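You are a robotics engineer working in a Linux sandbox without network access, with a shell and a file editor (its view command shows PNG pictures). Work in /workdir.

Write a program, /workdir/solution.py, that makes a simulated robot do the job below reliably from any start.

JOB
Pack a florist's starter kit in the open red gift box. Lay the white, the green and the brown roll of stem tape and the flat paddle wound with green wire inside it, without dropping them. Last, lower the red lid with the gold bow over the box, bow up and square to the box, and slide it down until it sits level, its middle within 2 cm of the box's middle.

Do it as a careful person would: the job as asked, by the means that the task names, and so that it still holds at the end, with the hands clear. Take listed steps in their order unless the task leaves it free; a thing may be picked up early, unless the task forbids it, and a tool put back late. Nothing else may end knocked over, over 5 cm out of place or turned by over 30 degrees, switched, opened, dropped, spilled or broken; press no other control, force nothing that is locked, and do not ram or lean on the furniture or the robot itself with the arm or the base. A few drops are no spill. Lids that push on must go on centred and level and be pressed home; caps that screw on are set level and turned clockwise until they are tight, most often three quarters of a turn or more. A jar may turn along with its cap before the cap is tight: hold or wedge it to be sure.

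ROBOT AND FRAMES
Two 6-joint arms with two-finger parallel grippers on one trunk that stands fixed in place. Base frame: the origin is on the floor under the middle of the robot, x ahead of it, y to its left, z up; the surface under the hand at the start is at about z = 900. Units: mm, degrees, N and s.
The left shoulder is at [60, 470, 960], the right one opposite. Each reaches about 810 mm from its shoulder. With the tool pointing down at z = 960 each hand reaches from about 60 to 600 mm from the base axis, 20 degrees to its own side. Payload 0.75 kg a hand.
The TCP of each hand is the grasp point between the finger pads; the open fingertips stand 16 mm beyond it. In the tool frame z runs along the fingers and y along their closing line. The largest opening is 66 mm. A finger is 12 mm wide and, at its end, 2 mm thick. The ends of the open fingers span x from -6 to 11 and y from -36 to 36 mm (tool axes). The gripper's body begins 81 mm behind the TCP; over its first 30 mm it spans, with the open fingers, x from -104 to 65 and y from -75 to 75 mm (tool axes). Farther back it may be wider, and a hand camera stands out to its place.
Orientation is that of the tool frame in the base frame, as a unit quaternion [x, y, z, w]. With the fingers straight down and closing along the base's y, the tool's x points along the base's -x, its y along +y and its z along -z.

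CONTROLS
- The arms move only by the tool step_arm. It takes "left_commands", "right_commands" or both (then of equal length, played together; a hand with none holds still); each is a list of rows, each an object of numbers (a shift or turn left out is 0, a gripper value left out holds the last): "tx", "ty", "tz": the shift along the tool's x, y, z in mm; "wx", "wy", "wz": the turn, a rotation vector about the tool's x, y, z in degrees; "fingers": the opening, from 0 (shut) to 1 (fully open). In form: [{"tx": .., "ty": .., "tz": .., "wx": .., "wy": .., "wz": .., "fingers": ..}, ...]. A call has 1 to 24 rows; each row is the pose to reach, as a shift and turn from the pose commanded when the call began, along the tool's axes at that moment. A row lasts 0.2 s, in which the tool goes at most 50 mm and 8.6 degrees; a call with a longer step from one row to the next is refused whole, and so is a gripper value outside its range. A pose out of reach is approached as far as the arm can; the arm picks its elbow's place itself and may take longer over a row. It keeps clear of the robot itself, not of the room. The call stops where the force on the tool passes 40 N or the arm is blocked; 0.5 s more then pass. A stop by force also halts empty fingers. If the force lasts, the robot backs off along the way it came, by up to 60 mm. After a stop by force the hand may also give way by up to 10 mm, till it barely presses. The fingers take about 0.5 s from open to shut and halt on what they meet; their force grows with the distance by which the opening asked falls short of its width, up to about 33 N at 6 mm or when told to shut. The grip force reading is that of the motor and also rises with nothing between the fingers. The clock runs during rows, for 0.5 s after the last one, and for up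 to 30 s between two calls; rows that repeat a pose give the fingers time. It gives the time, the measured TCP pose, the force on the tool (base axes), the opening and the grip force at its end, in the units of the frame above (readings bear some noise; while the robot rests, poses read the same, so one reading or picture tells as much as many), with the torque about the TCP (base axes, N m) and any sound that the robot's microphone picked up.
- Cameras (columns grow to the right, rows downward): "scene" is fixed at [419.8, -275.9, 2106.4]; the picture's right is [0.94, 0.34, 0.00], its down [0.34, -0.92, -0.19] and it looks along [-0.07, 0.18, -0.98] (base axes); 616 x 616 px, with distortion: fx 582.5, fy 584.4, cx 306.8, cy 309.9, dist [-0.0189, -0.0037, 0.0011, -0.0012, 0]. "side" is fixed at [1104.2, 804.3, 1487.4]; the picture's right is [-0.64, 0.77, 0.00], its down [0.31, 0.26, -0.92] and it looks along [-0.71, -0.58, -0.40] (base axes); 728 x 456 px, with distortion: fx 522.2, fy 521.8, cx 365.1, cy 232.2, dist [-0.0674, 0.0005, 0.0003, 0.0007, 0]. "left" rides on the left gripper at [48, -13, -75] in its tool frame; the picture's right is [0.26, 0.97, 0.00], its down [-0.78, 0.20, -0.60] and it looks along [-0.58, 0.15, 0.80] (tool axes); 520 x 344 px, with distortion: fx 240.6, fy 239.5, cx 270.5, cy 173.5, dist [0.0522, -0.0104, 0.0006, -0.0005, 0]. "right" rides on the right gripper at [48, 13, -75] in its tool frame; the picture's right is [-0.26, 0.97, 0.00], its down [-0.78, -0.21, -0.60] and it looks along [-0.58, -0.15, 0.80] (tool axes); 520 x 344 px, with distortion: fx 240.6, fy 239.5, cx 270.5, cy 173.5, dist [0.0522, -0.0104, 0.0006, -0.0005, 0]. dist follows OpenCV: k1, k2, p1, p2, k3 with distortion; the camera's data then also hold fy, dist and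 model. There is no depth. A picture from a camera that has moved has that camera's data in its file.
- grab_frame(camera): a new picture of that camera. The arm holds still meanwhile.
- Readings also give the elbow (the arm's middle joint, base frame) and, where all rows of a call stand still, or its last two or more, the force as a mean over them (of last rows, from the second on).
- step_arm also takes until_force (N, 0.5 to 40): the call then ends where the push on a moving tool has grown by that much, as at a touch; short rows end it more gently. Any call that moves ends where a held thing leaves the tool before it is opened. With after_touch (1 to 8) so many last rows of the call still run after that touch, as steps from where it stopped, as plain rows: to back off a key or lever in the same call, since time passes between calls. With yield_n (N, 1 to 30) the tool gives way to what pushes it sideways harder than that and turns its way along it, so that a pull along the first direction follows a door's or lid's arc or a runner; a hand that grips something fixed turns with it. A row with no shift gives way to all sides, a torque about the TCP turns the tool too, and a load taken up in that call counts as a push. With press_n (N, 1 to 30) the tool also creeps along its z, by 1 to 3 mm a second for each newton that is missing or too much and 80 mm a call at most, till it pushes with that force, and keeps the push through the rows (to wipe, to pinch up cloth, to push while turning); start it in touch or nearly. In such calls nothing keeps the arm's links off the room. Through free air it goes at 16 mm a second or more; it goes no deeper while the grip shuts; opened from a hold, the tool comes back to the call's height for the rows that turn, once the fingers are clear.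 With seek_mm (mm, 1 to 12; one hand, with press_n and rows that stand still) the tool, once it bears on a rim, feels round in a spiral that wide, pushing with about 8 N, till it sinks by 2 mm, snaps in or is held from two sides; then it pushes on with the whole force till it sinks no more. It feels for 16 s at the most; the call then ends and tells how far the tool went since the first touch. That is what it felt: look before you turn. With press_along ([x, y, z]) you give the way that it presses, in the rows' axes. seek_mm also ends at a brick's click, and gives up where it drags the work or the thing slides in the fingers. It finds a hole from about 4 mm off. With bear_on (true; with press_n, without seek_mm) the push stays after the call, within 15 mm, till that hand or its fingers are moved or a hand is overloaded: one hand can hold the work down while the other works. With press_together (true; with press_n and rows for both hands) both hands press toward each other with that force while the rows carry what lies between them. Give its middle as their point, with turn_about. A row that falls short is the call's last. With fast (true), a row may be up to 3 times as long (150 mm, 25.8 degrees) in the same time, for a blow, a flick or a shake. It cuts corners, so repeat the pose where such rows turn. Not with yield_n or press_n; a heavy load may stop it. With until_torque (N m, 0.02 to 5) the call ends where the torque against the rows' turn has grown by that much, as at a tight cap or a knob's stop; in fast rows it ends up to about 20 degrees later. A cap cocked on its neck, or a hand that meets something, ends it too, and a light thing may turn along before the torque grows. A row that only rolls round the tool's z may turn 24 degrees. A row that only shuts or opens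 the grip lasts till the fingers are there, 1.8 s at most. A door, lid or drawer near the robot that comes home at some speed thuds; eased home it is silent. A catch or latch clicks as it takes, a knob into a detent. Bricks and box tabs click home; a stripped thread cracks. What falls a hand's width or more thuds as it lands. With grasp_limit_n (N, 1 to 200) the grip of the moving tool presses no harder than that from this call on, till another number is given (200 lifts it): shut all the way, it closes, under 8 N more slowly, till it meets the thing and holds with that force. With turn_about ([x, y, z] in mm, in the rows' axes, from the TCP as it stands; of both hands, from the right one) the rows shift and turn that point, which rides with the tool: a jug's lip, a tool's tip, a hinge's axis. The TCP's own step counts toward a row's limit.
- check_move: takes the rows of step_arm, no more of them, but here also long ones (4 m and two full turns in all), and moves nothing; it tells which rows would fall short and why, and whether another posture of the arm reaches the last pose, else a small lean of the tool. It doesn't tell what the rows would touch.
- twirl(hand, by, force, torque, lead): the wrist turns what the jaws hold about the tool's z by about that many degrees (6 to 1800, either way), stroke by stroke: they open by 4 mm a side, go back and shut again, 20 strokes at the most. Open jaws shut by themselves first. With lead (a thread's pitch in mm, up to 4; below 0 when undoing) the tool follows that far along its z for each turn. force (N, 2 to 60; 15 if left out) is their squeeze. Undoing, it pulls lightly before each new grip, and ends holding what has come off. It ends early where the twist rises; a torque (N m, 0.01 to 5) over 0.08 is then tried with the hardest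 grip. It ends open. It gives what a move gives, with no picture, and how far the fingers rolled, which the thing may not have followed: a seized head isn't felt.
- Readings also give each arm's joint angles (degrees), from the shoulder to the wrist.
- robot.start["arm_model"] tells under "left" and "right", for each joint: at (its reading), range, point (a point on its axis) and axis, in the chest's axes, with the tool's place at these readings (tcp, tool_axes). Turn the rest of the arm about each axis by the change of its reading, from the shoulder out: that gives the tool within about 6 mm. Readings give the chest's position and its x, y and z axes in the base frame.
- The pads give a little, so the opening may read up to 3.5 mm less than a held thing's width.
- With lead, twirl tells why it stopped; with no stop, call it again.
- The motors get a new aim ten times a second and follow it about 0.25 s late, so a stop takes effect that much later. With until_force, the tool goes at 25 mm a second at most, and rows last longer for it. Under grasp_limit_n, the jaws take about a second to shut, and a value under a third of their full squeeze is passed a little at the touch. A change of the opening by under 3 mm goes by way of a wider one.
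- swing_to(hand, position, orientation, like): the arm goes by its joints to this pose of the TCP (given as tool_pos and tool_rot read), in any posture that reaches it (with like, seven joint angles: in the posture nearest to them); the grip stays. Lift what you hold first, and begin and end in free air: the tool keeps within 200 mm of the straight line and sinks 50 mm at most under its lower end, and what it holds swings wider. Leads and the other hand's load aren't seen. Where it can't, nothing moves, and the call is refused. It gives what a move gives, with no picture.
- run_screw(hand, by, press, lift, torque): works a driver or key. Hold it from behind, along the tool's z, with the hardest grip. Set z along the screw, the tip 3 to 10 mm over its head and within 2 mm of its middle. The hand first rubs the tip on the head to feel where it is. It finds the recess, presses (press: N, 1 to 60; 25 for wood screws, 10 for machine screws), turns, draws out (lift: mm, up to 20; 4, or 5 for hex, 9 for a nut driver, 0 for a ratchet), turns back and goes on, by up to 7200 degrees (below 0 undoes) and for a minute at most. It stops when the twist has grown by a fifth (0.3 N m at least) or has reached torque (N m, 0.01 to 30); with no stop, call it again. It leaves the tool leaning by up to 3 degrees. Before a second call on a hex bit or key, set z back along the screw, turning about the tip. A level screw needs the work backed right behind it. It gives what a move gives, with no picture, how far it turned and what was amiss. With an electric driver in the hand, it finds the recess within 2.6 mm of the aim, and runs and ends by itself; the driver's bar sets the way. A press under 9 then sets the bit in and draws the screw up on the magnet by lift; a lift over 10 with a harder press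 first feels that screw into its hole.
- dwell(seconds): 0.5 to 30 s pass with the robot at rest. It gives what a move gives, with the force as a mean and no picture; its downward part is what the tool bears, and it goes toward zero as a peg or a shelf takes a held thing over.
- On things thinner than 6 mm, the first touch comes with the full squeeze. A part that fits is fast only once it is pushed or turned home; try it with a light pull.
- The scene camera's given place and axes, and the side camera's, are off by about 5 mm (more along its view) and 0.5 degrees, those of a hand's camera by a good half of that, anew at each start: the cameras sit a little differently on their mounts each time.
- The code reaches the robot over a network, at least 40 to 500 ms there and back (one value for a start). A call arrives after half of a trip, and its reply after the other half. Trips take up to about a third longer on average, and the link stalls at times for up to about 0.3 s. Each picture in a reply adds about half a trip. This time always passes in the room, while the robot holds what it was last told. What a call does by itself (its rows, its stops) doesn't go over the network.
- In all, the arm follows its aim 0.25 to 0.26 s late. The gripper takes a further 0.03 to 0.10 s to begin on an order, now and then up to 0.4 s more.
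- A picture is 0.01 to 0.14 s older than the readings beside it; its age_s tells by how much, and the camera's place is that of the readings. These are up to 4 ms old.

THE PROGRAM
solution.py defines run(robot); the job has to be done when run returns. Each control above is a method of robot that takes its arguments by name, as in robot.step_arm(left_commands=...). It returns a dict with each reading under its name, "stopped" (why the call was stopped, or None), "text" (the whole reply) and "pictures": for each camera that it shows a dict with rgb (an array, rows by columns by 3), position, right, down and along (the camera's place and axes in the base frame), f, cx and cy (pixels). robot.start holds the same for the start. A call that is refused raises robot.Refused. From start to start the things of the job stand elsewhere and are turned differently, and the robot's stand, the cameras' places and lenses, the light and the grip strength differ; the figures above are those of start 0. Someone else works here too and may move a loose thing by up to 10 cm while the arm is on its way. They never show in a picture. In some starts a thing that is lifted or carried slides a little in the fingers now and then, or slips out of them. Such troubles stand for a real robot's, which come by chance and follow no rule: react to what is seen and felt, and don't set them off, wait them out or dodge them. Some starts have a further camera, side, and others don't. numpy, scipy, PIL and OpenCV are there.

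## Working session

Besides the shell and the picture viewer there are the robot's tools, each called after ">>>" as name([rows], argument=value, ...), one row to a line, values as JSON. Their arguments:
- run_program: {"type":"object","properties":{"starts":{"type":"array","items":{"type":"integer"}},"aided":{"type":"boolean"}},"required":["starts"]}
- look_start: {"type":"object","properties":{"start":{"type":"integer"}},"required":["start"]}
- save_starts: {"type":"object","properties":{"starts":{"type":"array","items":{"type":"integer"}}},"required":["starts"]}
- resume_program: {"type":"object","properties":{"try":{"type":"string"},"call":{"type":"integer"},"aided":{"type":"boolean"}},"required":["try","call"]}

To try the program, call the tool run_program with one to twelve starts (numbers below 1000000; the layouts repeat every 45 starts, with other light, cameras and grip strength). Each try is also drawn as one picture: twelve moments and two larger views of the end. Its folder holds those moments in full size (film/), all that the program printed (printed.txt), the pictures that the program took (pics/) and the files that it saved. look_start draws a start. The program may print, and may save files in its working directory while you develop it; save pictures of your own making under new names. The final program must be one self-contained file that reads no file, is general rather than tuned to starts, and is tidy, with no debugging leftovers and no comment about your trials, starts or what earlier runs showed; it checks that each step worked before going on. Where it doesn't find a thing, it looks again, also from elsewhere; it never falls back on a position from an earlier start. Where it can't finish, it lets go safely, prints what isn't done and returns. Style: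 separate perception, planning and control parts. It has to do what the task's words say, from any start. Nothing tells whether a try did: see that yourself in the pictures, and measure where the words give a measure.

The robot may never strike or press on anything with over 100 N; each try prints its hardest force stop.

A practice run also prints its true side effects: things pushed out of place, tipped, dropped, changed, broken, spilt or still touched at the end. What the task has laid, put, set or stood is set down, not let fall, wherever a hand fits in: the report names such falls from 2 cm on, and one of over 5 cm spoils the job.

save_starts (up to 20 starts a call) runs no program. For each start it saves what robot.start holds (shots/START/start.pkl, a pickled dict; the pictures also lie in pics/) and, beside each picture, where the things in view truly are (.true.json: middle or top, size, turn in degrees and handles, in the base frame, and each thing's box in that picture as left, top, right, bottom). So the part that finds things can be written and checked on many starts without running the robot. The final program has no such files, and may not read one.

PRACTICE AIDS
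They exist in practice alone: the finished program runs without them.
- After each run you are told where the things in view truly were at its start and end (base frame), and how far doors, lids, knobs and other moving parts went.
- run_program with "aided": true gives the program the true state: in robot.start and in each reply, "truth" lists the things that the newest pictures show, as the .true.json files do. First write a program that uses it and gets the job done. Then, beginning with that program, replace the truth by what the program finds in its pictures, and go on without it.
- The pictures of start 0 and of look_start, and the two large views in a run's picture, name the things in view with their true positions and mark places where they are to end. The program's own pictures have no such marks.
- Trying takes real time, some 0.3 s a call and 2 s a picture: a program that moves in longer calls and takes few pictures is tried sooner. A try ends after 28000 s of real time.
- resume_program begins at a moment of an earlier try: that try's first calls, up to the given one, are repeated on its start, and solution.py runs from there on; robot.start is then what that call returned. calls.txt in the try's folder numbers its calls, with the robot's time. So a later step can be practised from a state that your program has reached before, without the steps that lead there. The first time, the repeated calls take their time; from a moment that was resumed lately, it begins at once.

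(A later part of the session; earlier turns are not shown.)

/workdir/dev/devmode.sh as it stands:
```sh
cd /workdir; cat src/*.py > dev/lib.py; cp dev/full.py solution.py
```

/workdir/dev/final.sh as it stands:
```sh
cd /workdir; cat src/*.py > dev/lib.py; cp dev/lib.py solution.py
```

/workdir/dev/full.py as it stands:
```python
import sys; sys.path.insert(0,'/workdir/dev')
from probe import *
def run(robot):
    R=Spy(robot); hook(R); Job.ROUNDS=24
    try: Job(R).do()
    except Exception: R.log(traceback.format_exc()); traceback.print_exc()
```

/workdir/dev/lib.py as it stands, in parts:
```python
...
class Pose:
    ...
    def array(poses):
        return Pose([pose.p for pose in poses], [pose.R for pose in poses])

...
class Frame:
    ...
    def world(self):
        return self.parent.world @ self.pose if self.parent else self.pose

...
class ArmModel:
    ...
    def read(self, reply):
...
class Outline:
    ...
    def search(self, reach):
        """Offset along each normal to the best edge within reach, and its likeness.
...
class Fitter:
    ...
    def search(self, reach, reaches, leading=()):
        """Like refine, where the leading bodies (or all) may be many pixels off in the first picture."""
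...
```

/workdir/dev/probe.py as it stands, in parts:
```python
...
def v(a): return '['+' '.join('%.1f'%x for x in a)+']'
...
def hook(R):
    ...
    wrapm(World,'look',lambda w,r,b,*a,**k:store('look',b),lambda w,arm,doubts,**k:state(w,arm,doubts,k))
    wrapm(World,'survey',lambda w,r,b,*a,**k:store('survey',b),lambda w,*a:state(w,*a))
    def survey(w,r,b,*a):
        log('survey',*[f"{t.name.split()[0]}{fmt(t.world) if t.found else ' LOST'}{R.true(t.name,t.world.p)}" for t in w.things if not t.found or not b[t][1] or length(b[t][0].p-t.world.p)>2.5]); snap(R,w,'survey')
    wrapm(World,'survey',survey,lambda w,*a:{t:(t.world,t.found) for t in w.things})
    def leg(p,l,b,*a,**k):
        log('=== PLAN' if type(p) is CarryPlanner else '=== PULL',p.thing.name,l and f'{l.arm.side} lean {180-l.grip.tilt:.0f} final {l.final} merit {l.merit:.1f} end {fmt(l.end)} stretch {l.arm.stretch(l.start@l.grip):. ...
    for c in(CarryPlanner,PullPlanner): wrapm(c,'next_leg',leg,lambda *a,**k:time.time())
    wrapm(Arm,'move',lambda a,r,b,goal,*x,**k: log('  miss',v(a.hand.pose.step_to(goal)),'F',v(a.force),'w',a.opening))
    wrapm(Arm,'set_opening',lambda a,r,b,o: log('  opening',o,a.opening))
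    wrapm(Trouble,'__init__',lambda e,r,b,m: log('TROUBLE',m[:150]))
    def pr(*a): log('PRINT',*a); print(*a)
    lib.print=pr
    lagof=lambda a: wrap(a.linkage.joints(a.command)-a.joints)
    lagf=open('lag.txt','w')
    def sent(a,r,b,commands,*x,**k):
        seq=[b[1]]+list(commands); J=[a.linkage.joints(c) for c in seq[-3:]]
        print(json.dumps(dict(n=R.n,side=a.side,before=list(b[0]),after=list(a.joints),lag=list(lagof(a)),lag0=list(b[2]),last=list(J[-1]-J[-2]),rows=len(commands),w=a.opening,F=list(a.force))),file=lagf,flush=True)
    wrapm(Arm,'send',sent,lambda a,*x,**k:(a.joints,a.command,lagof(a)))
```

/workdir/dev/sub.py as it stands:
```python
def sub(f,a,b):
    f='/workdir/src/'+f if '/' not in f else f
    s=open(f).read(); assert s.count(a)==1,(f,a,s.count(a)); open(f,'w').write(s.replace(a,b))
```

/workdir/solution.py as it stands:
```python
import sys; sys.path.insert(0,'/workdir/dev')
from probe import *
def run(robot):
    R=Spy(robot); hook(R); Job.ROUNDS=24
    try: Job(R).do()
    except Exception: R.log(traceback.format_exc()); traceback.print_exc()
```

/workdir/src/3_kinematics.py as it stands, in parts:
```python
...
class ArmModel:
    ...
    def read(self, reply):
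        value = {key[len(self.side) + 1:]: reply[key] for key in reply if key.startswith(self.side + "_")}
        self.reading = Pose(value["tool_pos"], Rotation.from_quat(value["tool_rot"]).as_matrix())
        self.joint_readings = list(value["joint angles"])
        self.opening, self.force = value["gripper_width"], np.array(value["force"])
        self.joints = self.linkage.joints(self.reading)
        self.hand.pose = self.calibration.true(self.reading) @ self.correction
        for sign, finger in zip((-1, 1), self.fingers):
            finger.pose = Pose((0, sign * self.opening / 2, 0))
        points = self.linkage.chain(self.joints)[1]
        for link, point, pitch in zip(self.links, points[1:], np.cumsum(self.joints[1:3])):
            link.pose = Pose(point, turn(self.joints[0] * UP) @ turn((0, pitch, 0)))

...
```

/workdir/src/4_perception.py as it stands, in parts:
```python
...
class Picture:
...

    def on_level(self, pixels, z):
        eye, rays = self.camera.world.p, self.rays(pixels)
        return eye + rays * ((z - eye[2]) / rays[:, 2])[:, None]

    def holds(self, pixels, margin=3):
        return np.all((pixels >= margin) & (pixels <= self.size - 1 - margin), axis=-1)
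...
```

```bash
cd /workdir; ls -d runs/*start102; ls runs/020_start102 2>/dev/null; cat runs/020_start102/printed.txt 2>/dev/null | head; 
cat > dev/t31.py <<'E'
import glob,pickle,numpy as np,re,sys
for d in sorted(glob.glob('/workdir/runs/02[0-4]_*')):
    L=open(d+'/log.txt').read().split('\n')
    for i,l in enumerate(L):
        if 'TROUBLE' in l:
            nxt=next((x for x in L[i:] if ' survey' in x),'')
            first=next(x for x in L if ' survey' in x)
            name=re.search(r'the (\w+)',l)[1]
            m0=re.search(name+r'\(.*?\)T\(.*?\)',first); m1=re.search(name+r'\(.*?\)T\(.*?\)',nxt)
            print(d[-12:],l[:70],'|',m0 and m0[0][-34:],'->',m1 and m1[0][-34:])
E
python3 dev/t31.py; awk 'length>115' dev/lib.py | wc -l
```

```text
runs/020_start102
runs/021_start102
an
calls.txt
film
film.png
lag.txt
log.txt
pics
printed.txt
solution.py
st
Setback: the white roll isn't where it was expected.
Setback: the lid didn't go down.
Setback: the lid didn't go down.
The kit is in the box and the lid is on.
020_start102 [17] TROUBLE the white roll isn't where it was expected | .0 t0.0)T(327 157 z900-913 y96 t0) -> .0 t0.0)T(381 103 z900-913 y99 t0)
020_start102 [153] TROUBLE the lid didn't go down | t0.0)T(511 -258 z900-952 y-107 t0) -> t0.0)T(513 -256 z900-952 y-107 t0)
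020_start102 [191] TROUBLE the lid didn't go down | t0.0)T(511 -258 z900-952 y-107 t0) -> t0.0)T(513 -256 z900-952 y-108 t0)
020_start108 [61] TROUBLE the green roll isn't where it was expected | 0 t0.0)T(449 397 z900-913 y115 t0) -> 0 t0.0)T(487 351 z900-913 y117 t0)
021_start135 [39] TROUBLE the green roll isn't where it was expected | 0.0 t0.0)T(478 215 z900-913 y2 t0) -> 0.0 t0.0)T(465 294 z900-913 y1 t0)
021_start139 [18] TROUBLE the white roll isn't where it was expected | 0 t0.0)T(577 186 z900-913 y143 t0) -> 0 t0.0)T(670 160 z900-913 y146 t0)
021_start139 [163] TROUBLE the lid didn't go down |  t0.0)T(489 -298 z900-952 y-82 t0) -> t0.0)T(429 -214 z900-952 y-120 t0)
021_start139 [201] TROUBLE the lid didn't go down |  t0.0)T(489 -298 z900-952 y-82 t0) -> t0.0)T(431 -216 z900-952 y-121 t0)
021_start141 [31] TROUBLE the white roll isn't where it was expected | .0 t0.0)T(500 112 z900-913 y91 t0) -> None
022_start139 [18] TROUBLE the white roll isn't where it was expected | 0 t0.0)T(577 186 z900-913 y143 t0) -> 0 t0.0)T(635 211 z900-913 y145 t0)
022_start142 [18] TROUBLE the white roll isn't where it was expected | .0 t0.0)T(636 297 z900-913 y17 t0) -> .0 t0.0)T(694 240 z900-913 y10 t0)
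022_start144 [82] TROUBLE the paddle isn't where it was expected | .9 t0.0)T(313 -69 z900-918 y71 t0) -> 8.8 t0.0)T(361 17 z900-918 y69 t0)
022_start145 [115] TROUBLE the paddle is out of reach | 3 t0.0)T(365 -68 z900-918 y103 t0) -> None
022_start145 [116] TROUBLE the paddle is out of reach | 3 t0.0)T(365 -68 z900-918 y103 t0) -> None
022_start145 [117] TROUBLE the paddle is out of reach | 3 t0.0)T(365 -68 z900-918 y103 t0) -> None
022_start145 [118] TROUBLE the paddle is out of reach | 3 t0.0)T(365 -68 z900-918 y103 t0) -> None
022_start145 [119] TROUBLE the paddle is out of reach | 3 t0.0)T(365 -68 z900-918 y103 t0) -> None
022_start145 [120] TROUBLE the paddle is out of reach | 3 t0.0)T(365 -68 z900-918 y103 t0) -> None
022_start145 [121] TROUBLE the paddle is out of reach | 3 t0.0)T(365 -68 z900-918 y103 t0) -> None
022_start145 [122] TROUBLE the paddle is out of reach | 3 t0.0)T(365 -68 z900-918 y103 t0) -> None
022_start145 [123] TROUBLE the paddle is out of reach | 3 t0.0)T(365 -68 z900-918 y103 t0) -> None
022_start145 [124] TROUBLE the paddle is out of reach | 3 t0.0)T(365 -68 z900-918 y103 t0) -> None
022_start145 [125] TROUBLE the paddle is out of reach | 3 t0.0)T(365 -68 z900-918 y103 t0) -> None
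022_start145 [126] TROUBLE the paddle is out of reach | 3 t0.0)T(365 -68 z900-918 y103 t0) -> None
022_start156 [38] TROUBLE the green roll isn't where it was expected |  t0.0)T(307 305 z900-913 y-149 t0) ->  t0.0)T(350 251 z900-913 y-149 t0)
022_start160 [38] TROUBLE the green roll isn't where it was expected | 0 t0.0)T(303 342 z900-913 y170 t0) -> 0 t0.0)T(353 292 z900-913 y176 t0)
024_start183 [39] TROUBLE the green roll isn't where it was expected | .0 t0.0)T(323 75 z900-913 y-18 t0) -> 0 t0.0)T(400 111 z900-913 y-18 t0)
024_start193 [24] TROUBLE the box isn't where it was expected | .9 t0.0)T(471 -75 z900-972 y99 t0) -> 0 t0.0)T(439 -121 z900-972 y98 t0)
0
```

View /workdir/runs/024_start145/film.png

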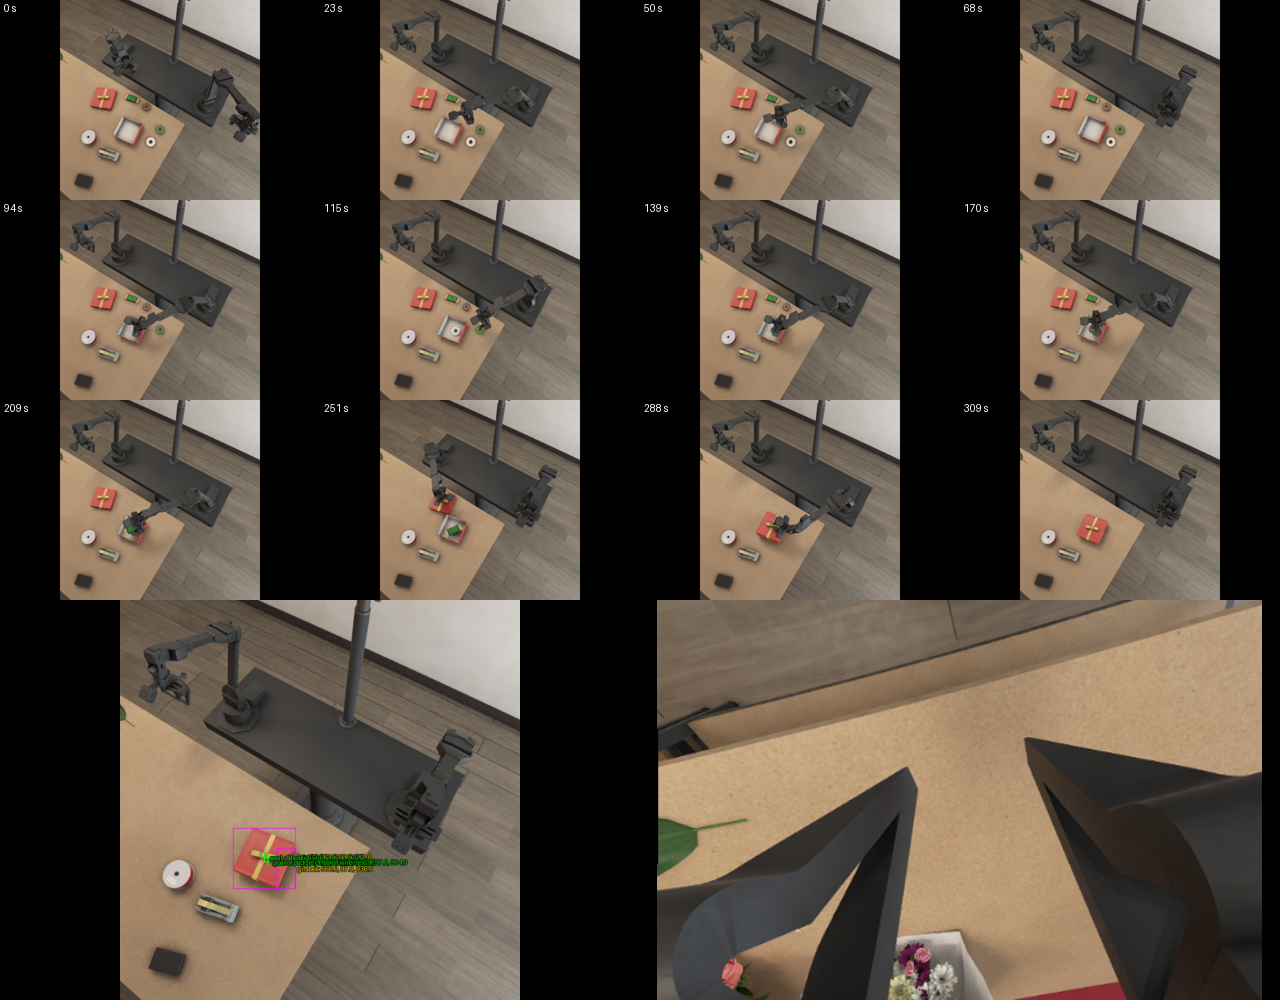

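```bash
cd /workdir; sh dev/final.sh; cat > dev/unused.py <<'E'
import ast,re,collections,sys
src=open('/workdir/solution.py').read(); tree=ast.parse(src)
words=collections.Counter()
for n in ast.walk(tree):
    if isinstance(n,ast.Name) and isinstance(n.ctx,ast.Load): words[n.id]+=1
    if isinstance(n,ast.Attribute) and isinstance(n.ctx,ast.Load): words[n.attr]+=1
defs=set()
for n in ast.walk(tree):
    if isinstance(n,(ast.FunctionDef,ast.ClassDef)): defs.add(n.name)
    if isinstance(n,ast.Name) and isinstance(n.ctx,ast.Store): defs.add(n.id)
    if isinstance(n,ast.Attribute) and isinstance(n.ctx,ast.Store): defs.add(n.attr)
    if isinstance(n,ast.arg): defs.add(n.arg)
    if isinstance(n,ast.alias): defs.add(n.asname or n.name)
print('unused:',sorted(d for d in defs if not words[d] and not d.startswith('_')))
for f in ast.walk(tree):
    if isinstance(f,ast.FunctionDef):
        st={n.id for n in ast.walk(f) if isinstance(n,ast.Name) and isinstance(n.ctx,ast.Store)}|{a.arg for a in f.args.args}
        ld={n.id for n in ast.walk(f) if isinstance(n,ast.Name) and isinstance(n.ctx,ast.Load)}
        u=st-ld-{'_','self'}
        if u: print(f.name,u)
print('lines',src.count('\n'),'max',max(map(len,src.split('\n'))))
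print(re.findall(r'.*(?:open\(|pickle|imwrite|truth|debug|TODO|trial|start \d).*',src))
E
python3 dev/unused.py; grep -n "print(" solution.py; grep -n "#" solution.py | grep -v "====\|----"
```

```text
unused: ['force', 'on_level', 'run']
lines 1610 max 113
[]
1579:            print(f"The {thing.name} fell into its place and can't be laid anew.")
1601:                print(f"Setback: {trouble}.")
1606:        print(f"Not done. Not in place: {left}." if left else "The kit is in the box and the lid is on.")
19:# Geometry (mm and degrees, in the robot's base frame unless told otherwise)
208:# Shapes of the things and of the hand. A thing's origin is the middle of its foot.
287:# Kinematics: six joints (waist, shoulder, elbow, forearm roll, wrist bend, tool roll)
426:# Perception: the outlines of the shapes are fitted to colour steps in the pictures
991:# Planning: which arm takes a thing, how, and where it sets it down
1282:# Control: moves of one arm. All poses are those of the true hand.
1292:    LEADS = np.array([[-0.13, -0.37, -0.92, -0.11, -0.38, -0.15],     # while the angle falls
1293:                      [0.14, 0.52, 0.10, 0.14, 0.15, 0.12]])          # while it rises
1376:# The job: each round begins with empty hands out of the way and a fresh look at the table
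```

```bash
cd /workdir/dev; grep -ln "on_level" *.py | tr '\n' ' '; python3 - <<'E'
from sub import sub
sub('3_kinematics.py','''        self.opening, self.force = value["gripper_width"], np.array(value["force"])
''','''        self.opening = value["gripper_width"]
''')
sub('4_perception.py','''    def on_level(self, pixels, z):
        eye, rays = self.camera.world.p, self.rays(pixels)
        return eye + rays * ((z - eye[2]) / rays[:, 2])[:, None]

''','')
s=open('probe.py').read()
s=s.replace("v(a.force)","v(R.last[a.side+'_force'])").replace("F=list(a.force)","F=list(R.last[a.side+'_force'])")
open('probe.py','w').write(s)
E
grep -n "\.force" *.py | grep -v "^lib\|fallback" | head; cd ..; sh dev/final.sh; python3 dev/unused.py; python3 -c "import solution"; md5sum solution.py
```

```text
fallback_v2.py lib.py unused: ['run']
lines 1606 max 113
[]
0d849b2c605cb46aa29d514a9d3c31d4  solution.py
```

>>> run_program(starts=[500009,45015,900016,123452,700038,31519,250040,810021,4522,640013,90024,360025])

```text
start 500009: the program ran to its end; ended at 299 s after 140 calls; force stops 0; side effects: none; picture: runs/025_start500009/film.png
truly, at the start (base frame, mm): stem tape middle [595.0, 161.0, 906.0], turned 9.0 degrees; gift box top [496.0, 13.0, 904.0], turned -180.0 degrees; stem tape middle [407.0, 254.0, 906.0], turned 123.0 degrees; stem tape middle [320.0, 35.0, 906.0], turned 19.0 degrees; paddle of florist wire middle [312.0, -82.0, 909.0], turned -10.0 degrees; box lid middle [471.0, -233.0, 926.0], turned 10.0 degrees; gift box middle [496.0, 13.0, 936.0], turned -180.0 degrees
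truly, at the end (base frame, mm): stem tape middle [502.0, 33.0, 910.0], turned -25.0 degrees; stem tape middle [499.0, 36.0, 923.0], turned 65.0 degrees; stem tape middle [507.0, 38.0, 936.0], turned 20.0 degrees; paddle of florist wire middle [505.0, 28.0, 952.0], turned -44.0 degrees; box lid middle [497.0, 14.0, 972.0], turned 1.0 degrees; gift box middle [497.0, 13.0, 936.0], turned -180.0 degrees
Setback: the paddle isn't where it was expected.
The kit is in the box and the lid is on.

start 45015: the program ran to its end; ended at 333 s after 153 calls; force stops 0; side effects: none; picture: runs/025_start45015/film.png
truly, at the start (base frame, mm): stem tape middle [532.0, 183.0, 906.0], turned 120.0 degrees; gift box top [567.0, -80.0, 904.0], turned -161.0 degrees; stem tape middle [403.0, 25.0, 906.0], turned -149.0 degrees; stem tape middle [372.0, -75.0, 906.0], turned -3.0 degrees; paddle of florist wire middle [350.0, -239.0, 909.0], turned 5.0 degrees; box lid middle [540.0, -378.0, 926.0], turned -9.0 degrees; gift box middle [567.0, -80.0, 936.0], turned -161.0 degrees
truly, at the end (base frame, mm): stem tape middle [549.0, -83.0, 910.0], turned 22.0 degrees; stem tape middle [550.0, -85.0, 923.0], turned 169.0 degrees; stem tape middle [554.0, -78.0, 936.0], turned -23.0 degrees; paddle of florist wire middle [563.0, -79.0, 952.0], turned 34.0 degrees; box lid middle [567.0, -79.0, 972.0], turned 20.0 degrees; gift box middle [566.0, -78.0, 936.0], turned -160.0 degrees
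The kit is in the box and the lid is on.

start 900016: the program ran to its end; ended at 316 s after 137 calls; force stops 0; side effects: none; picture: runs/025_start900016/film.png
truly, at the start (base frame, mm): stem tape middle [451.0, 156.0, 906.0], turned 20.0 degrees; gift box top [463.0, -2.0, 904.0], turned -101.0 degrees; stem tape middle [353.0, 247.0, 906.0], turned -110.0 degrees; stem tape middle [312.0, -33.0, 906.0], turned 65.0 degrees; paddle of florist wire middle [323.0, -191.0, 909.0], turned 109.0 degrees; box lid middle [516.0, -258.0, 926.0], turned 157.0 degrees; gift box middle [463.0, -2.0, 936.0], turned -101.0 degrees
truly, at the end (base frame, mm): stem tape middle [447.0, 1.0, 910.0], turned 54.0 degrees; gift box top [466.0, -1.0, 904.0], turned -101.0 degrees; stem tape middle [448.0, 1.0, 923.0], turned -91.0 degrees; stem tape middle [453.0, 2.0, 936.0], turned 68.0 degrees; paddle of florist wire middle [460.0, 2.0, 952.0], turned 49.0 degrees; box lid middle [466.0, -2.0, 972.0], turned -101.0 degrees; gift box middle [466.0, -1.0, 936.0], turned -101.0 degrees
Setback: the white roll isn't where it was expected.
The kit is in the box and the lid is on.

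start 123452: the program ran to its end; ended at 378 s after 151 calls; force stops 0; side effects: none; picture: runs/025_start123452/film.png
truly, at the start (base frame, mm): stem tape middle [562.0, 201.0, 906.0], turned -87.0 degrees; gift box top [510.0, -4.0, 904.0], turned 170.0 degrees; stem tape middle [311.0, 239.0, 906.0], turned -156.0 degrees; stem tape middle [310.0, 52.0, 906.0], turned -77.0 degrees; paddle of florist wire middle [319.0, -153.0, 909.0], turned 75.0 degrees; box lid middle [504.0, -279.0, 926.0], turned 16.0 degrees; gift box middle [510.0, -4.0, 936.0], turned 170.0 degrees
truly, at the end (base frame, mm): stem tape middle [492.0, -5.0, 910.0], turned -74.0 degrees; gift box top [512.0, -3.0, 904.0], turned 170.0 degrees; stem tape middle [498.0, -3.0, 923.0], turned -121.0 degrees; stem tape middle [497.0, -9.0, 936.0], turned -43.0 degrees; paddle of florist wire middle [497.0, -6.0, 952.0], turned 79.0 degrees; box lid middle [513.0, -3.0, 972.0], turned 79.0 degrees; gift box middle [512.0, -3.0, 936.0], turned 170.0 degrees
The kit is in the box and the lid is on.

start 700038: the program ran to its end; ended at 401 s after 196 calls; force stops 0; side effects: none; picture: runs/025_start700038/film.png
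truly, at the start (base frame, mm): stem tape middle [715.0, 318.0, 906.0], turned 24.0 degrees; gift box top [595.0, 120.0, 904.0], turned -90.0 degrees; stem tape middle [449.0, 397.0, 906.0], turned 115.0 degrees; stem tape middle [399.0, 229.0, 906.0], turned -72.0 degrees; paddle of florist wire middle [418.0, 14.0, 909.0], turned 41.0 degrees; box lid middle [681.0, -89.0, 926.0], turned 89.0 degrees; gift box middle [595.0, 120.0, 936.0], turned -90.0 degrees
truly, at the end (base frame, mm): stem tape middle [574.0, 120.0, 910.0], turned 19.0 degrees; stem tape middle [573.0, 122.0, 923.0], turned 127.0 degrees; stem tape middle [578.0, 123.0, 936.0], turned -44.0 degrees; paddle of florist wire middle [580.0, 123.0, 952.0], turned 135.0 degrees; box lid middle [594.0, 123.0, 972.0], turned 180.0 degrees; gift box middle [594.0, 123.0, 936.0], turned -90.0 degrees
truly, parts that move: leaf shine spray trigger turns from 0 (shut) to 20 (open) degrees: -0 at the start, -0 to -0 on the way, -0 at the end
Setback: the white roll isn't where it was expected.
The kit is in the box and the lid is on.

start 31519: the program ran to its end; ended at 282 s after 152 calls; force stops 0; side effects: none; picture: runs/025_start31519/film.png
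truly, at the start (base frame, mm): stem tape middle [580.0, 280.0, 906.0], turned -4.0 degrees; gift box top [568.0, 116.0, 904.0], turned 175.0 degrees; stem tape middle [442.0, 391.0, 906.0], turned -16.0 degrees; stem tape middle [320.0, 117.0, 906.0], turned -38.0 degrees; paddle of florist wire middle [308.0, -27.0, 909.0], turned 154.0 degrees; box lid middle [532.0, -187.0, 926.0], turned 44.0 degrees; gift box middle [568.0, 116.0, 936.0], turned 175.0 degrees
truly, at the end (base frame, mm): stem tape middle [548.0, 114.0, 910.0], turned 5.0 degrees; stem tape middle [554.0, 114.0, 923.0], turned -5.0 degrees; stem tape middle [555.0, 113.0, 936.0], turned 3.0 degrees; paddle of florist wire middle [558.0, 113.0, 952.0], turned 130.0 degrees; box lid middle [568.0, 114.0, 972.0], turned 174.0 degrees; gift box middle [568.0, 113.0, 936.0], turned 175.0 degrees
Setback: the lid isn't where it was expected.
The kit is in the box and the lid is on.

start 250040: the program ran to its end; ended at 293 s after 142 calls; force stops 0; side effects: none; picture: runs/025_start250040/film.png
truly, at the start (base frame, mm): stem tape middle [569.0, 163.0, 906.0], turned 3.0 degrees; gift box top [501.0, -14.0, 904.0], turned 85.0 degrees; stem tape middle [352.0, 267.0, 906.0], turned 115.0 degrees; stem tape middle [356.0, 84.0, 906.0], turned 176.0 degrees; paddle of florist wire middle [314.0, -79.0, 909.0], turned 170.0 degrees; box lid middle [433.0, -215.0, 926.0], turned -179.0 degrees; gift box middle [501.0, -14.0, 936.0], turned 85.0 degrees
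truly, at the end (base frame, mm): stem tape middle [482.0, -23.0, 910.0], turned 30.0 degrees; gift box top [503.0, -15.0, 904.0], turned 84.0 degrees; stem tape middle [482.0, -22.0, 923.0], turned 122.0 degrees; stem tape middle [481.0, -20.0, 936.0], turned -174.0 degrees; paddle of florist wire middle [490.0, -21.0, 952.0], turned -96.0 degrees; box lid middle [503.0, -16.0, 972.0], turned -96.0 degrees; gift box middle [503.0, -15.0, 936.0], turned 84.0 degrees
Setback: the white roll isn't where it was expected.
The kit is in the box and the lid is on.

start 810021: the program ran to its end; ended at 338 s after 173 calls; force stops 0; side effects: none; picture: runs/025_start810021/film.png
truly, at the start (base frame, mm): stem tape middle [469.0, 257.0, 906.0], turned -106.0 degrees; gift box top [504.0, 62.0, 904.0], turned 176.0 degrees; stem tape middle [307.0, 305.0, 906.0], turned -149.0 degrees; stem tape middle [357.0, 86.0, 906.0], turned -55.0 degrees; paddle of florist wire middle [359.0, -87.0, 909.0], turned -178.0 degrees; box lid middle [413.0, -265.0, 926.0], turned 33.0 degrees; gift box middle [504.0, 62.0, 936.0], turned 176.0 degrees
truly, at the end (base frame, mm): stem tape middle [482.0, 64.0, 910.0], turned -83.0 degrees; gift box top [505.0, 66.0, 904.0], turned 176.0 degrees; stem tape middle [483.0, 65.0, 923.0], turned -124.0 degrees; stem tape middle [480.0, 64.0, 936.0], turned -71.0 degrees; paddle of florist wire middle [484.0, 64.0, 952.0], turned -91.0 degrees; box lid middle [505.0, 66.0, 972.0], turned 176.0 degrees; gift box middle [505.0, 66.0, 936.0], turned 176.0 degrees
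The kit is in the box and the lid is on.

start 4522: the program ran to its end; ended at 284 s after 151 calls; force stops 0; side effects: none; picture: runs/025_start4522/film.png
truly, at the start (base frame, mm): stem tape middle [603.0, 306.0, 906.0], turned 118.0 degrees; gift box top [599.0, 163.0, 904.0], turned 4.0 degrees; stem tape middle [478.0, 319.0, 906.0], turned 31.0 degrees; stem tape middle [335.0, 227.0, 906.0], turned 60.0 degrees; paddle of florist wire middle [305.0, 36.0, 909.0], turned 166.0 degrees; box lid middle [460.0, -153.0, 926.0], turned 163.0 degrees; gift box middle [599.0, 163.0, 936.0], turned 4.0 degrees
truly, at the end (base frame, mm): stem tape middle [578.0, 158.0, 910.0], turned 134.0 degrees; stem tape middle [580.0, 158.0, 923.0], turned 46.0 degrees; stem tape middle [582.0, 158.0, 936.0], turned 89.0 degrees; paddle of florist wire middle [586.0, 162.0, 952.0], turned 139.0 degrees; box lid middle [599.0, 162.0, 972.0], turned 4.0 degrees; gift box middle [599.0, 161.0, 936.0], turned 4.0 degrees
truly, parts that move: leaf shine spray trigger turns from 0 (shut) to 20 (open) degrees: -0 at the start, -0 to -0 on the way, -0 at the end
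The kit is in the box and the lid is on.

start 640013: the program ran to its end; ended at 335 s after 173 calls; force stops 0; side effects: none; picture: runs/025_start640013/film.png
truly, at the start (base frame, mm): stem tape middle [702.0, 286.0, 906.0], turned -89.0 degrees; gift box top [570.0, 152.0, 904.0], turned 178.0 degrees; stem tape middle [314.0, 321.0, 906.0], turned -74.0 degrees; stem tape middle [420.0, 203.0, 906.0], turned -122.0 degrees; paddle of florist wire middle [346.0, -21.0, 909.0], turned 155.0 degrees; box lid middle [569.0, -214.0, 926.0], turned 166.0 degrees; gift box middle [570.0, 152.0, 936.0], turned 178.0 degrees
truly, at the end (base frame, mm): stem tape middle [551.0, 148.0, 910.0], turned -45.0 degrees; stem tape middle [553.0, 150.0, 923.0], turned -33.0 degrees; stem tape middle [554.0, 148.0, 936.0], turned -100.0 degrees; paddle of florist wire middle [556.0, 154.0, 952.0], turned 134.0 degrees; box lid middle [572.0, 149.0, 972.0], turned -2.0 degrees; gift box middle [572.0, 150.0, 936.0], turned 178.0 degrees
truly, parts that move: leaf shine spray trigger turns from 0 (shut) to 20 (open) degrees: -0 at the start, -0 to -0 on the way, -0 at the end
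Setback: the lid isn't where it was expected.
The kit is in the box and the lid is on.

start 90024: the program ran to its end; ended at 297 s after 152 calls; force stops 0; side effects: none; picture: runs/025_start90024/film.png
truly, at the start (base frame, mm): stem tape middle [655.0, 306.0, 906.0], turned -134.0 degrees; gift box top [572.0, 107.0, 904.0], turned -85.0 degrees; stem tape middle [538.0, 264.0, 906.0], turned 28.0 degrees; stem tape middle [327.0, 182.0, 906.0], turned 135.0 degrees; paddle of florist wire middle [406.0, 25.0, 909.0], turned -151.0 degrees; box lid middle [424.0, -147.0, 926.0], turned -102.0 degrees; gift box middle [572.0, 107.0, 936.0], turned -85.0 degrees
truly, at the end (base frame, mm): stem tape middle [551.0, 103.0, 910.0], turned -131.0 degrees; gift box top [573.0, 109.0, 904.0], turned -84.0 degrees; stem tape middle [552.0, 103.0, 923.0], turned 47.0 degrees; stem tape middle [559.0, 104.0, 936.0], turned -175.0 degrees; paddle of florist wire middle [567.0, 108.0, 952.0], turned 126.0 degrees; box lid middle [573.0, 108.0, 972.0], turned 5.0 degrees; gift box middle [573.0, 109.0, 936.0], turned -84.0 degrees
truly, parts that move: leaf shine spray trigger turns from 0 (shut) to 20 (open) degrees: -0 at the start, -0 to -0 on the way, -0 at the end
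The kit is in the box and the lid is on.

start 360025: the program ran to its end; ended at 317 s after 151 calls; force stops 0; side effects: none; picture: runs/025_start360025/film.png
truly, at the start (base frame, mm): stem tape middle [454.0, 277.0, 906.0], turned -98.0 degrees; gift box top [554.0, 96.0, 904.0], turned 37.0 degrees; stem tape middle [303.0, 342.0, 906.0], turned 170.0 degrees; stem tape middle [302.0, 225.0, 906.0], turned 36.0 degrees; paddle of florist wire middle [303.0, 7.0, 909.0], turned 57.0 degrees; box lid middle [484.0, -201.0, 926.0], turned -163.0 degrees; gift box middle [554.0, 96.0, 936.0], turned 37.0 degrees
truly, at the end (base frame, mm): stem tape middle [545.0, 111.0, 910.0], turned -121.0 degrees; stem tape middle [549.0, 111.0, 923.0], turned 152.0 degrees; stem tape middle [549.0, 110.0, 936.0], turned 28.0 degrees; paddle of florist wire middle [548.0, 105.0, 952.0], turned 172.0 degrees; box lid middle [556.0, 95.0, 972.0], turned -53.0 degrees; gift box middle [557.0, 95.0, 936.0], turned 37.0 degrees
The kit is in the box and the lid is on.
```

```bash
cd /workdir; cp solution.py dev/fallback_v3.py; ls runs/025_start31519/pics | head -80 | tr '\n' ' '; echo; head -30 runs/025_start31519/calls.txt; cat dev/montage.py
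```

```text
000_left.json 000_left.png 000_right.json 000_right.png 000_scene.json 000_scene.png 000_side.json 000_side.png 006_scene.json 006_scene.png 009_left.json 009_left.png 015_right.json 015_right.png 022_left.json 022_left.png 024_left.json 024_left.png 027_left.json 027_left.png 031_left.json 031_left.png 034_left.json 034_left.png 040_left.json 040_left.png 045_scene.json 045_scene.png 047_left.json 047_left.png 050_left.json 050_left.png 052_left.json 052_left.png 057_left.json 057_left.png 060_left.json 060_left.png 066_left.json 066_left.png 071_scene.json 071_scene.png 075_left.json 075_left.png 077_left.json 077_left.png 079_left.json 079_left.png 084_left.json 084_left.png 087_left.json 087_left.png 092_left.json 092_left.png 098_scene.json 098_scene.png 102_left.json 102_left.png 104_left.json 104_left.png 106_left.json 106_left.png 111_left.json 111_left.png 113_left.json 113_left.png 119_left.json 119_left.png 124_scene.json 124_scene.png 126_right.json 126_right.png 129_right.json 129_right.png 131_right.json 131_right.png 135_right.json 135_right.png 138_right.json 138_right.png 
1 4.7 s step_arm
2 5.5 s swing_to
3 7.1 s step_arm
4 7.9 s swing_to
5 8.0 s grab_frame
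6 19.9 s step_arm
7 20.0 s grab_frame
8 25.7 s step_arm
9 26.5 s swing_to
10 31.5 s step_arm
11 31.6 s grab_frame
12 39.3 s step_arm
13 40.1 s swing_to
14 46.8 s step_arm
15 47.6 s step_arm
16 47.6 s grab_frame
17 50.0 s step_arm
18 50.1 s grab_frame
19 52.1 s step_arm
20 52.1 s grab_frame
21 54.4 s step_arm
22 55.6 s step_arm
23 56.9 s step_arm
24 57.0 s grab_frame
25 60.7 s step_arm
26 60.8 s grab_frame
27 64.0 s step_arm
28 65.4 s step_arm
29 66.6 s step_arm
30 68.3 s step_arm
import sys,cv2,numpy as np
def montage(files,out,cols,scale=1.0,labels=None):
    ims=[cv2.imread(f) if isinstance(f,str) else f for f in files]
    ims=[cv2.resize(i,None,fx=scale,fy=scale,interpolation=cv2.INTER_AREA if scale<1 else cv2.INTER_CUBIC) for i in ims]
    h=max(i.shape[0] for i in ims); w=max(i.shape[1] for i in ims)
    rows=(len(ims)+cols-1)//cols
    M=np.zeros((rows*h,cols*w,3),np.uint8)
    for k,i in enumerate(ims):
        r,c=divmod(k,cols); M[r*h:r*h+i.shape[0],c*w:c*w+i.shape[1]]=i
        t=labels[k] if labels else (files[k][-28:] if isinstance(files[k],str) else str(k))
        cv2.putText(M,t,(c*w+4,r*h+14),0,0.45,(0,255,255),1)
    cv2.imwrite(out,M)
if __name__=='__main__':
    montage(sys.argv[4:],sys.argv[1],int(sys.argv[2]),float(sys.argv[3]))
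```

```bash
cd /workdir; for s in 31519 640013; do ls runs/025_start$s/pics/*scene.png | tr '\n' ' '; echo; done; python3 dev/montage.py v/m.png 5 0.5 $(ls runs/025_start31519/pics/*scene.png | tail -n +2) $(ls runs/025_start640013/pics/*scene.png | tail -n +2)
```

```text
runs/025_start31519/pics/000_scene.png runs/025_start31519/pics/006_scene.png runs/025_start31519/pics/045_scene.png runs/025_start31519/pics/071_scene.png runs/025_start31519/pics/098_scene.png runs/025_start31519/pics/124_scene.png runs/025_start31519/pics/148_scene.png runs/025_start31519/pics/163_scene.png runs/025_start31519/pics/166_scene.png runs/025_start31519/pics/173_scene.png runs/025_start31519/pics/177_scene.png runs/025_start31519/pics/180_scene.png 
runs/025_start640013/pics/000_scene.png runs/025_start640013/pics/006_scene.png runs/025_start640013/pics/044_scene.png runs/025_start640013/pics/070_scene.png runs/025_start640013/pics/097_scene.png runs/025_start640013/pics/121_scene.png runs/025_start640013/pics/146_scene.png runs/025_start640013/pics/171_scene.png runs/025_start640013/pics/186_scene.png runs/025_start640013/pics/189_scene.png runs/025_start640013/pics/196_scene.png runs/025_start640013/pics/200_scene.png runs/025_start640013/pics/203_scene.png 
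```

View /workdir/v/m.png

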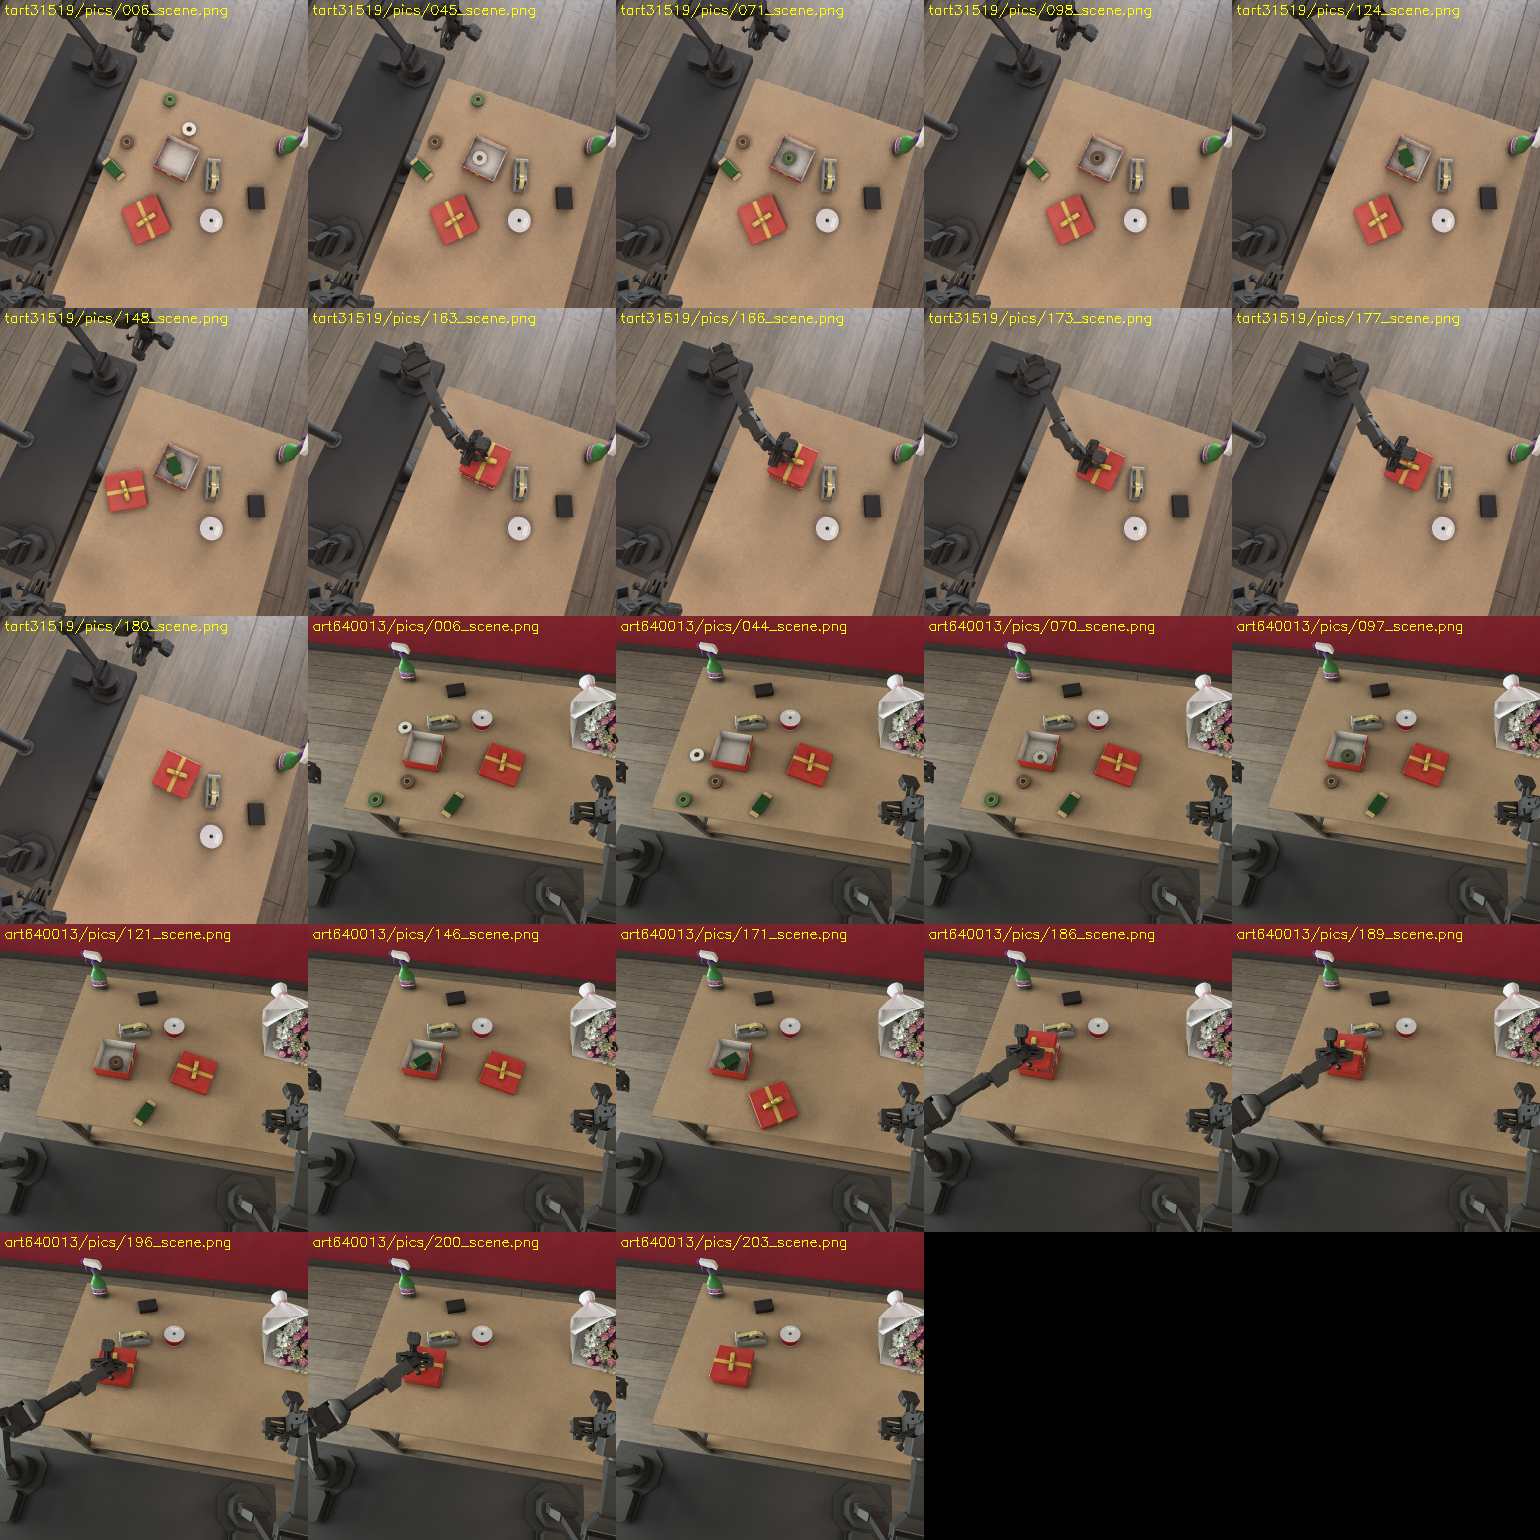

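```bash
cd /workdir; sh dev/devmode.sh; head -3 solution.py
```

```text
import sys; sys.path.insert(0,'/workdir/dev')
from probe import *
def run(robot):
```

>>> run_program(starts=[31519,640013,500009,900016,250040,700038], aided=true)

```text
start 31519: the program ran to its end; ended at 292 s after 151 calls; force stops 0; side effects: none; picture: runs/026_start31519/film.png
truly, at the start (base frame, mm): stem tape middle [580.0, 280.0, 906.0], turned -4.0 degrees; gift box top [568.0, 116.0, 904.0], turned 175.0 degrees; stem tape middle [442.0, 391.0, 906.0], turned -16.0 degrees; stem tape middle [320.0, 117.0, 906.0], turned -38.0 degrees; paddle of florist wire middle [308.0, -27.0, 909.0], turned 154.0 degrees; box lid middle [532.0, -187.0, 926.0], turned 44.0 degrees; gift box middle [568.0, 116.0, 936.0], turned 175.0 degrees
truly, at the end (base frame, mm): stem tape middle [548.0, 114.0, 910.0], turned 5.0 degrees; stem tape middle [554.0, 115.0, 923.0], turned -5.0 degrees; stem tape middle [553.0, 113.0, 936.0], turned 2.0 degrees; paddle of florist wire middle [557.0, 116.0, 952.0], turned 130.0 degrees; box lid middle [568.0, 113.0, 972.0], turned 175.0 degrees; gift box middle [568.0, 114.0, 936.0], turned 175.0 degrees
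The kit is in the box and the lid is on.

start 640013: the program ran to its end; ended at 357 s after 173 calls; force stops 0; side effects: none; picture: runs/026_start640013/film.png
truly, at the start (base frame, mm): stem tape middle [702.0, 286.0, 906.0], turned -89.0 degrees; gift box top [570.0, 152.0, 904.0], turned 178.0 degrees; stem tape middle [314.0, 321.0, 906.0], turned -74.0 degrees; stem tape middle [420.0, 203.0, 906.0], turned -122.0 degrees; paddle of florist wire middle [346.0, -21.0, 909.0], turned 155.0 degrees; box lid middle [569.0, -214.0, 926.0], turned 166.0 degrees; gift box middle [570.0, 152.0, 936.0], turned 178.0 degrees
truly, at the end (base frame, mm): stem tape middle [551.0, 149.0, 910.0], turned -46.0 degrees; stem tape middle [552.0, 148.0, 923.0], turned -33.0 degrees; stem tape middle [551.0, 145.0, 936.0], turned -100.0 degrees; paddle of florist wire middle [555.0, 151.0, 952.0], turned 133.0 degrees; box lid middle [572.0, 151.0, 972.0], turned -2.0 degrees; gift box middle [571.0, 151.0, 936.0], turned 178.0 degrees
truly, parts that move: leaf shine spray trigger turns from 0 (shut) to 20 (open) degrees: -0 at the start, -0 to -0 on the way, -0 at the end
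The kit is in the box and the lid is on.

start 500009: the program ran to its end; ended at 310 s after 141 calls; force stops 0; side effects: none; picture: runs/026_start500009/film.png
truly, at the start (base frame, mm): stem tape middle [595.0, 161.0, 906.0], turned 9.0 degrees; gift box top [496.0, 13.0, 904.0], turned -180.0 degrees; stem tape middle [407.0, 254.0, 906.0], turned 123.0 degrees; stem tape middle [320.0, 35.0, 906.0], turned 19.0 degrees; paddle of florist wire middle [312.0, -82.0, 909.0], turned -10.0 degrees; box lid middle [471.0, -233.0, 926.0], turned 10.0 degrees; gift box middle [496.0, 13.0, 936.0], turned -180.0 degrees
truly, at the end (base frame, mm): stem tape middle [504.0, 31.0, 910.0], turned -25.0 degrees; gift box top [496.0, 12.0, 904.0], turned -180.0 degrees; stem tape middle [499.0, 33.0, 923.0], turned 67.0 degrees; stem tape middle [505.0, 34.0, 936.0], turned 5.0 degrees; paddle of florist wire middle [505.0, 25.0, 952.0], turned 46.0 degrees; box lid middle [496.0, 11.0, 972.0], turned 90.0 degrees; gift box middle [496.0, 12.0, 936.0], turned -180.0 degrees
Setback: the brown roll isn't where it was expected.
The kit is in the box and the lid is on.

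start 900016: the program ran to its end; ended at 294 s after 130 calls; force stops 0; side effects: none; picture: runs/026_start900016/film.png
truly, at the start (base frame, mm): stem tape middle [451.0, 156.0, 906.0], turned 20.0 degrees; gift box top [463.0, -2.0, 904.0], turned -101.0 degrees; stem tape middle [353.0, 247.0, 906.0], turned -110.0 degrees; stem tape middle [312.0, -33.0, 906.0], turned 65.0 degrees; paddle of florist wire middle [323.0, -191.0, 909.0], turned 109.0 degrees; box lid middle [516.0, -258.0, 926.0], turned 157.0 degrees; gift box middle [463.0, -2.0, 936.0], turned -101.0 degrees
truly, at the end (base frame, mm): stem tape middle [445.0, 0.0, 910.0], turned 54.0 degrees; gift box top [465.0, -2.0, 904.0], turned -101.0 degrees; stem tape middle [446.0, 0.0, 923.0], turned -92.0 degrees; stem tape middle [444.0, 3.0, 936.0], turned 91.0 degrees; paddle of florist wire middle [452.0, 1.0, 952.0], turned 49.0 degrees; box lid middle [464.0, -2.0, 972.0], turned -101.0 degrees; gift box middle [465.0, -2.0, 936.0], turned -101.0 degrees
The kit is in the box and the lid is on.

start 250040: the program ran to its end; ended at 290 s after 134 calls; force stops 0; side effects: none; picture: runs/026_start250040/film.png
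truly, at the start (base frame, mm): stem tape middle [569.0, 163.0, 906.0], turned 3.0 degrees; gift box top [501.0, -14.0, 904.0], turned 85.0 degrees; stem tape middle [352.0, 267.0, 906.0], turned 115.0 degrees; stem tape middle [356.0, 84.0, 906.0], turned 176.0 degrees; paddle of florist wire middle [314.0, -79.0, 909.0], turned 170.0 degrees; box lid middle [433.0, -215.0, 926.0], turned -179.0 degrees; gift box middle [501.0, -14.0, 936.0], turned 85.0 degrees
truly, at the end (base frame, mm): stem tape middle [480.0, -20.0, 910.0], turned 27.0 degrees; gift box top [503.0, -14.0, 904.0], turned 84.0 degrees; stem tape middle [487.0, -14.0, 923.0], turned 141.0 degrees; stem tape middle [481.0, -12.0, 936.0], turned -171.0 degrees; paddle of florist wire middle [488.0, -12.0, 952.0], turned -111.0 degrees; box lid middle [502.0, -14.0, 972.0], turned -96.0 degrees; gift box middle [503.0, -14.0, 936.0], turned 84.0 degrees
The kit is in the box and the lid is on.

start 700038: the program ran to its end; ended at 433 s after 208 calls; force stops 0; side effects: none; picture: runs/026_start700038/film.png
truly, at the start (base frame, mm): stem tape middle [715.0, 318.0, 906.0], turned 24.0 degrees; gift box top [595.0, 120.0, 904.0], turned -90.0 degrees; stem tape middle [449.0, 397.0, 906.0], turned 115.0 degrees; stem tape middle [399.0, 229.0, 906.0], turned -72.0 degrees; paddle of florist wire middle [418.0, 14.0, 909.0], turned 41.0 degrees; box lid middle [681.0, -89.0, 926.0], turned 89.0 degrees; gift box middle [595.0, 120.0, 936.0], turned -90.0 degrees
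truly, at the end (base frame, mm): stem tape middle [573.0, 118.0, 910.0], turned 66.0 degrees; stem tape middle [574.0, 118.0, 923.0], turned 127.0 degrees; stem tape middle [571.0, 116.0, 936.0], turned -42.0 degrees; paddle of florist wire middle [580.0, 118.0, 952.0], turned 136.0 degrees; box lid middle [594.0, 119.0, 972.0], turned -180.0 degrees; gift box middle [594.0, 119.0, 936.0], turned -89.0 degrees
truly, parts that move: leaf shine spray trigger turns from 0 (shut) to 20 (open) degrees: -0 at the start, -0 to -0 on the way, -0 at the end
The kit is in the box and the lid is on.
```

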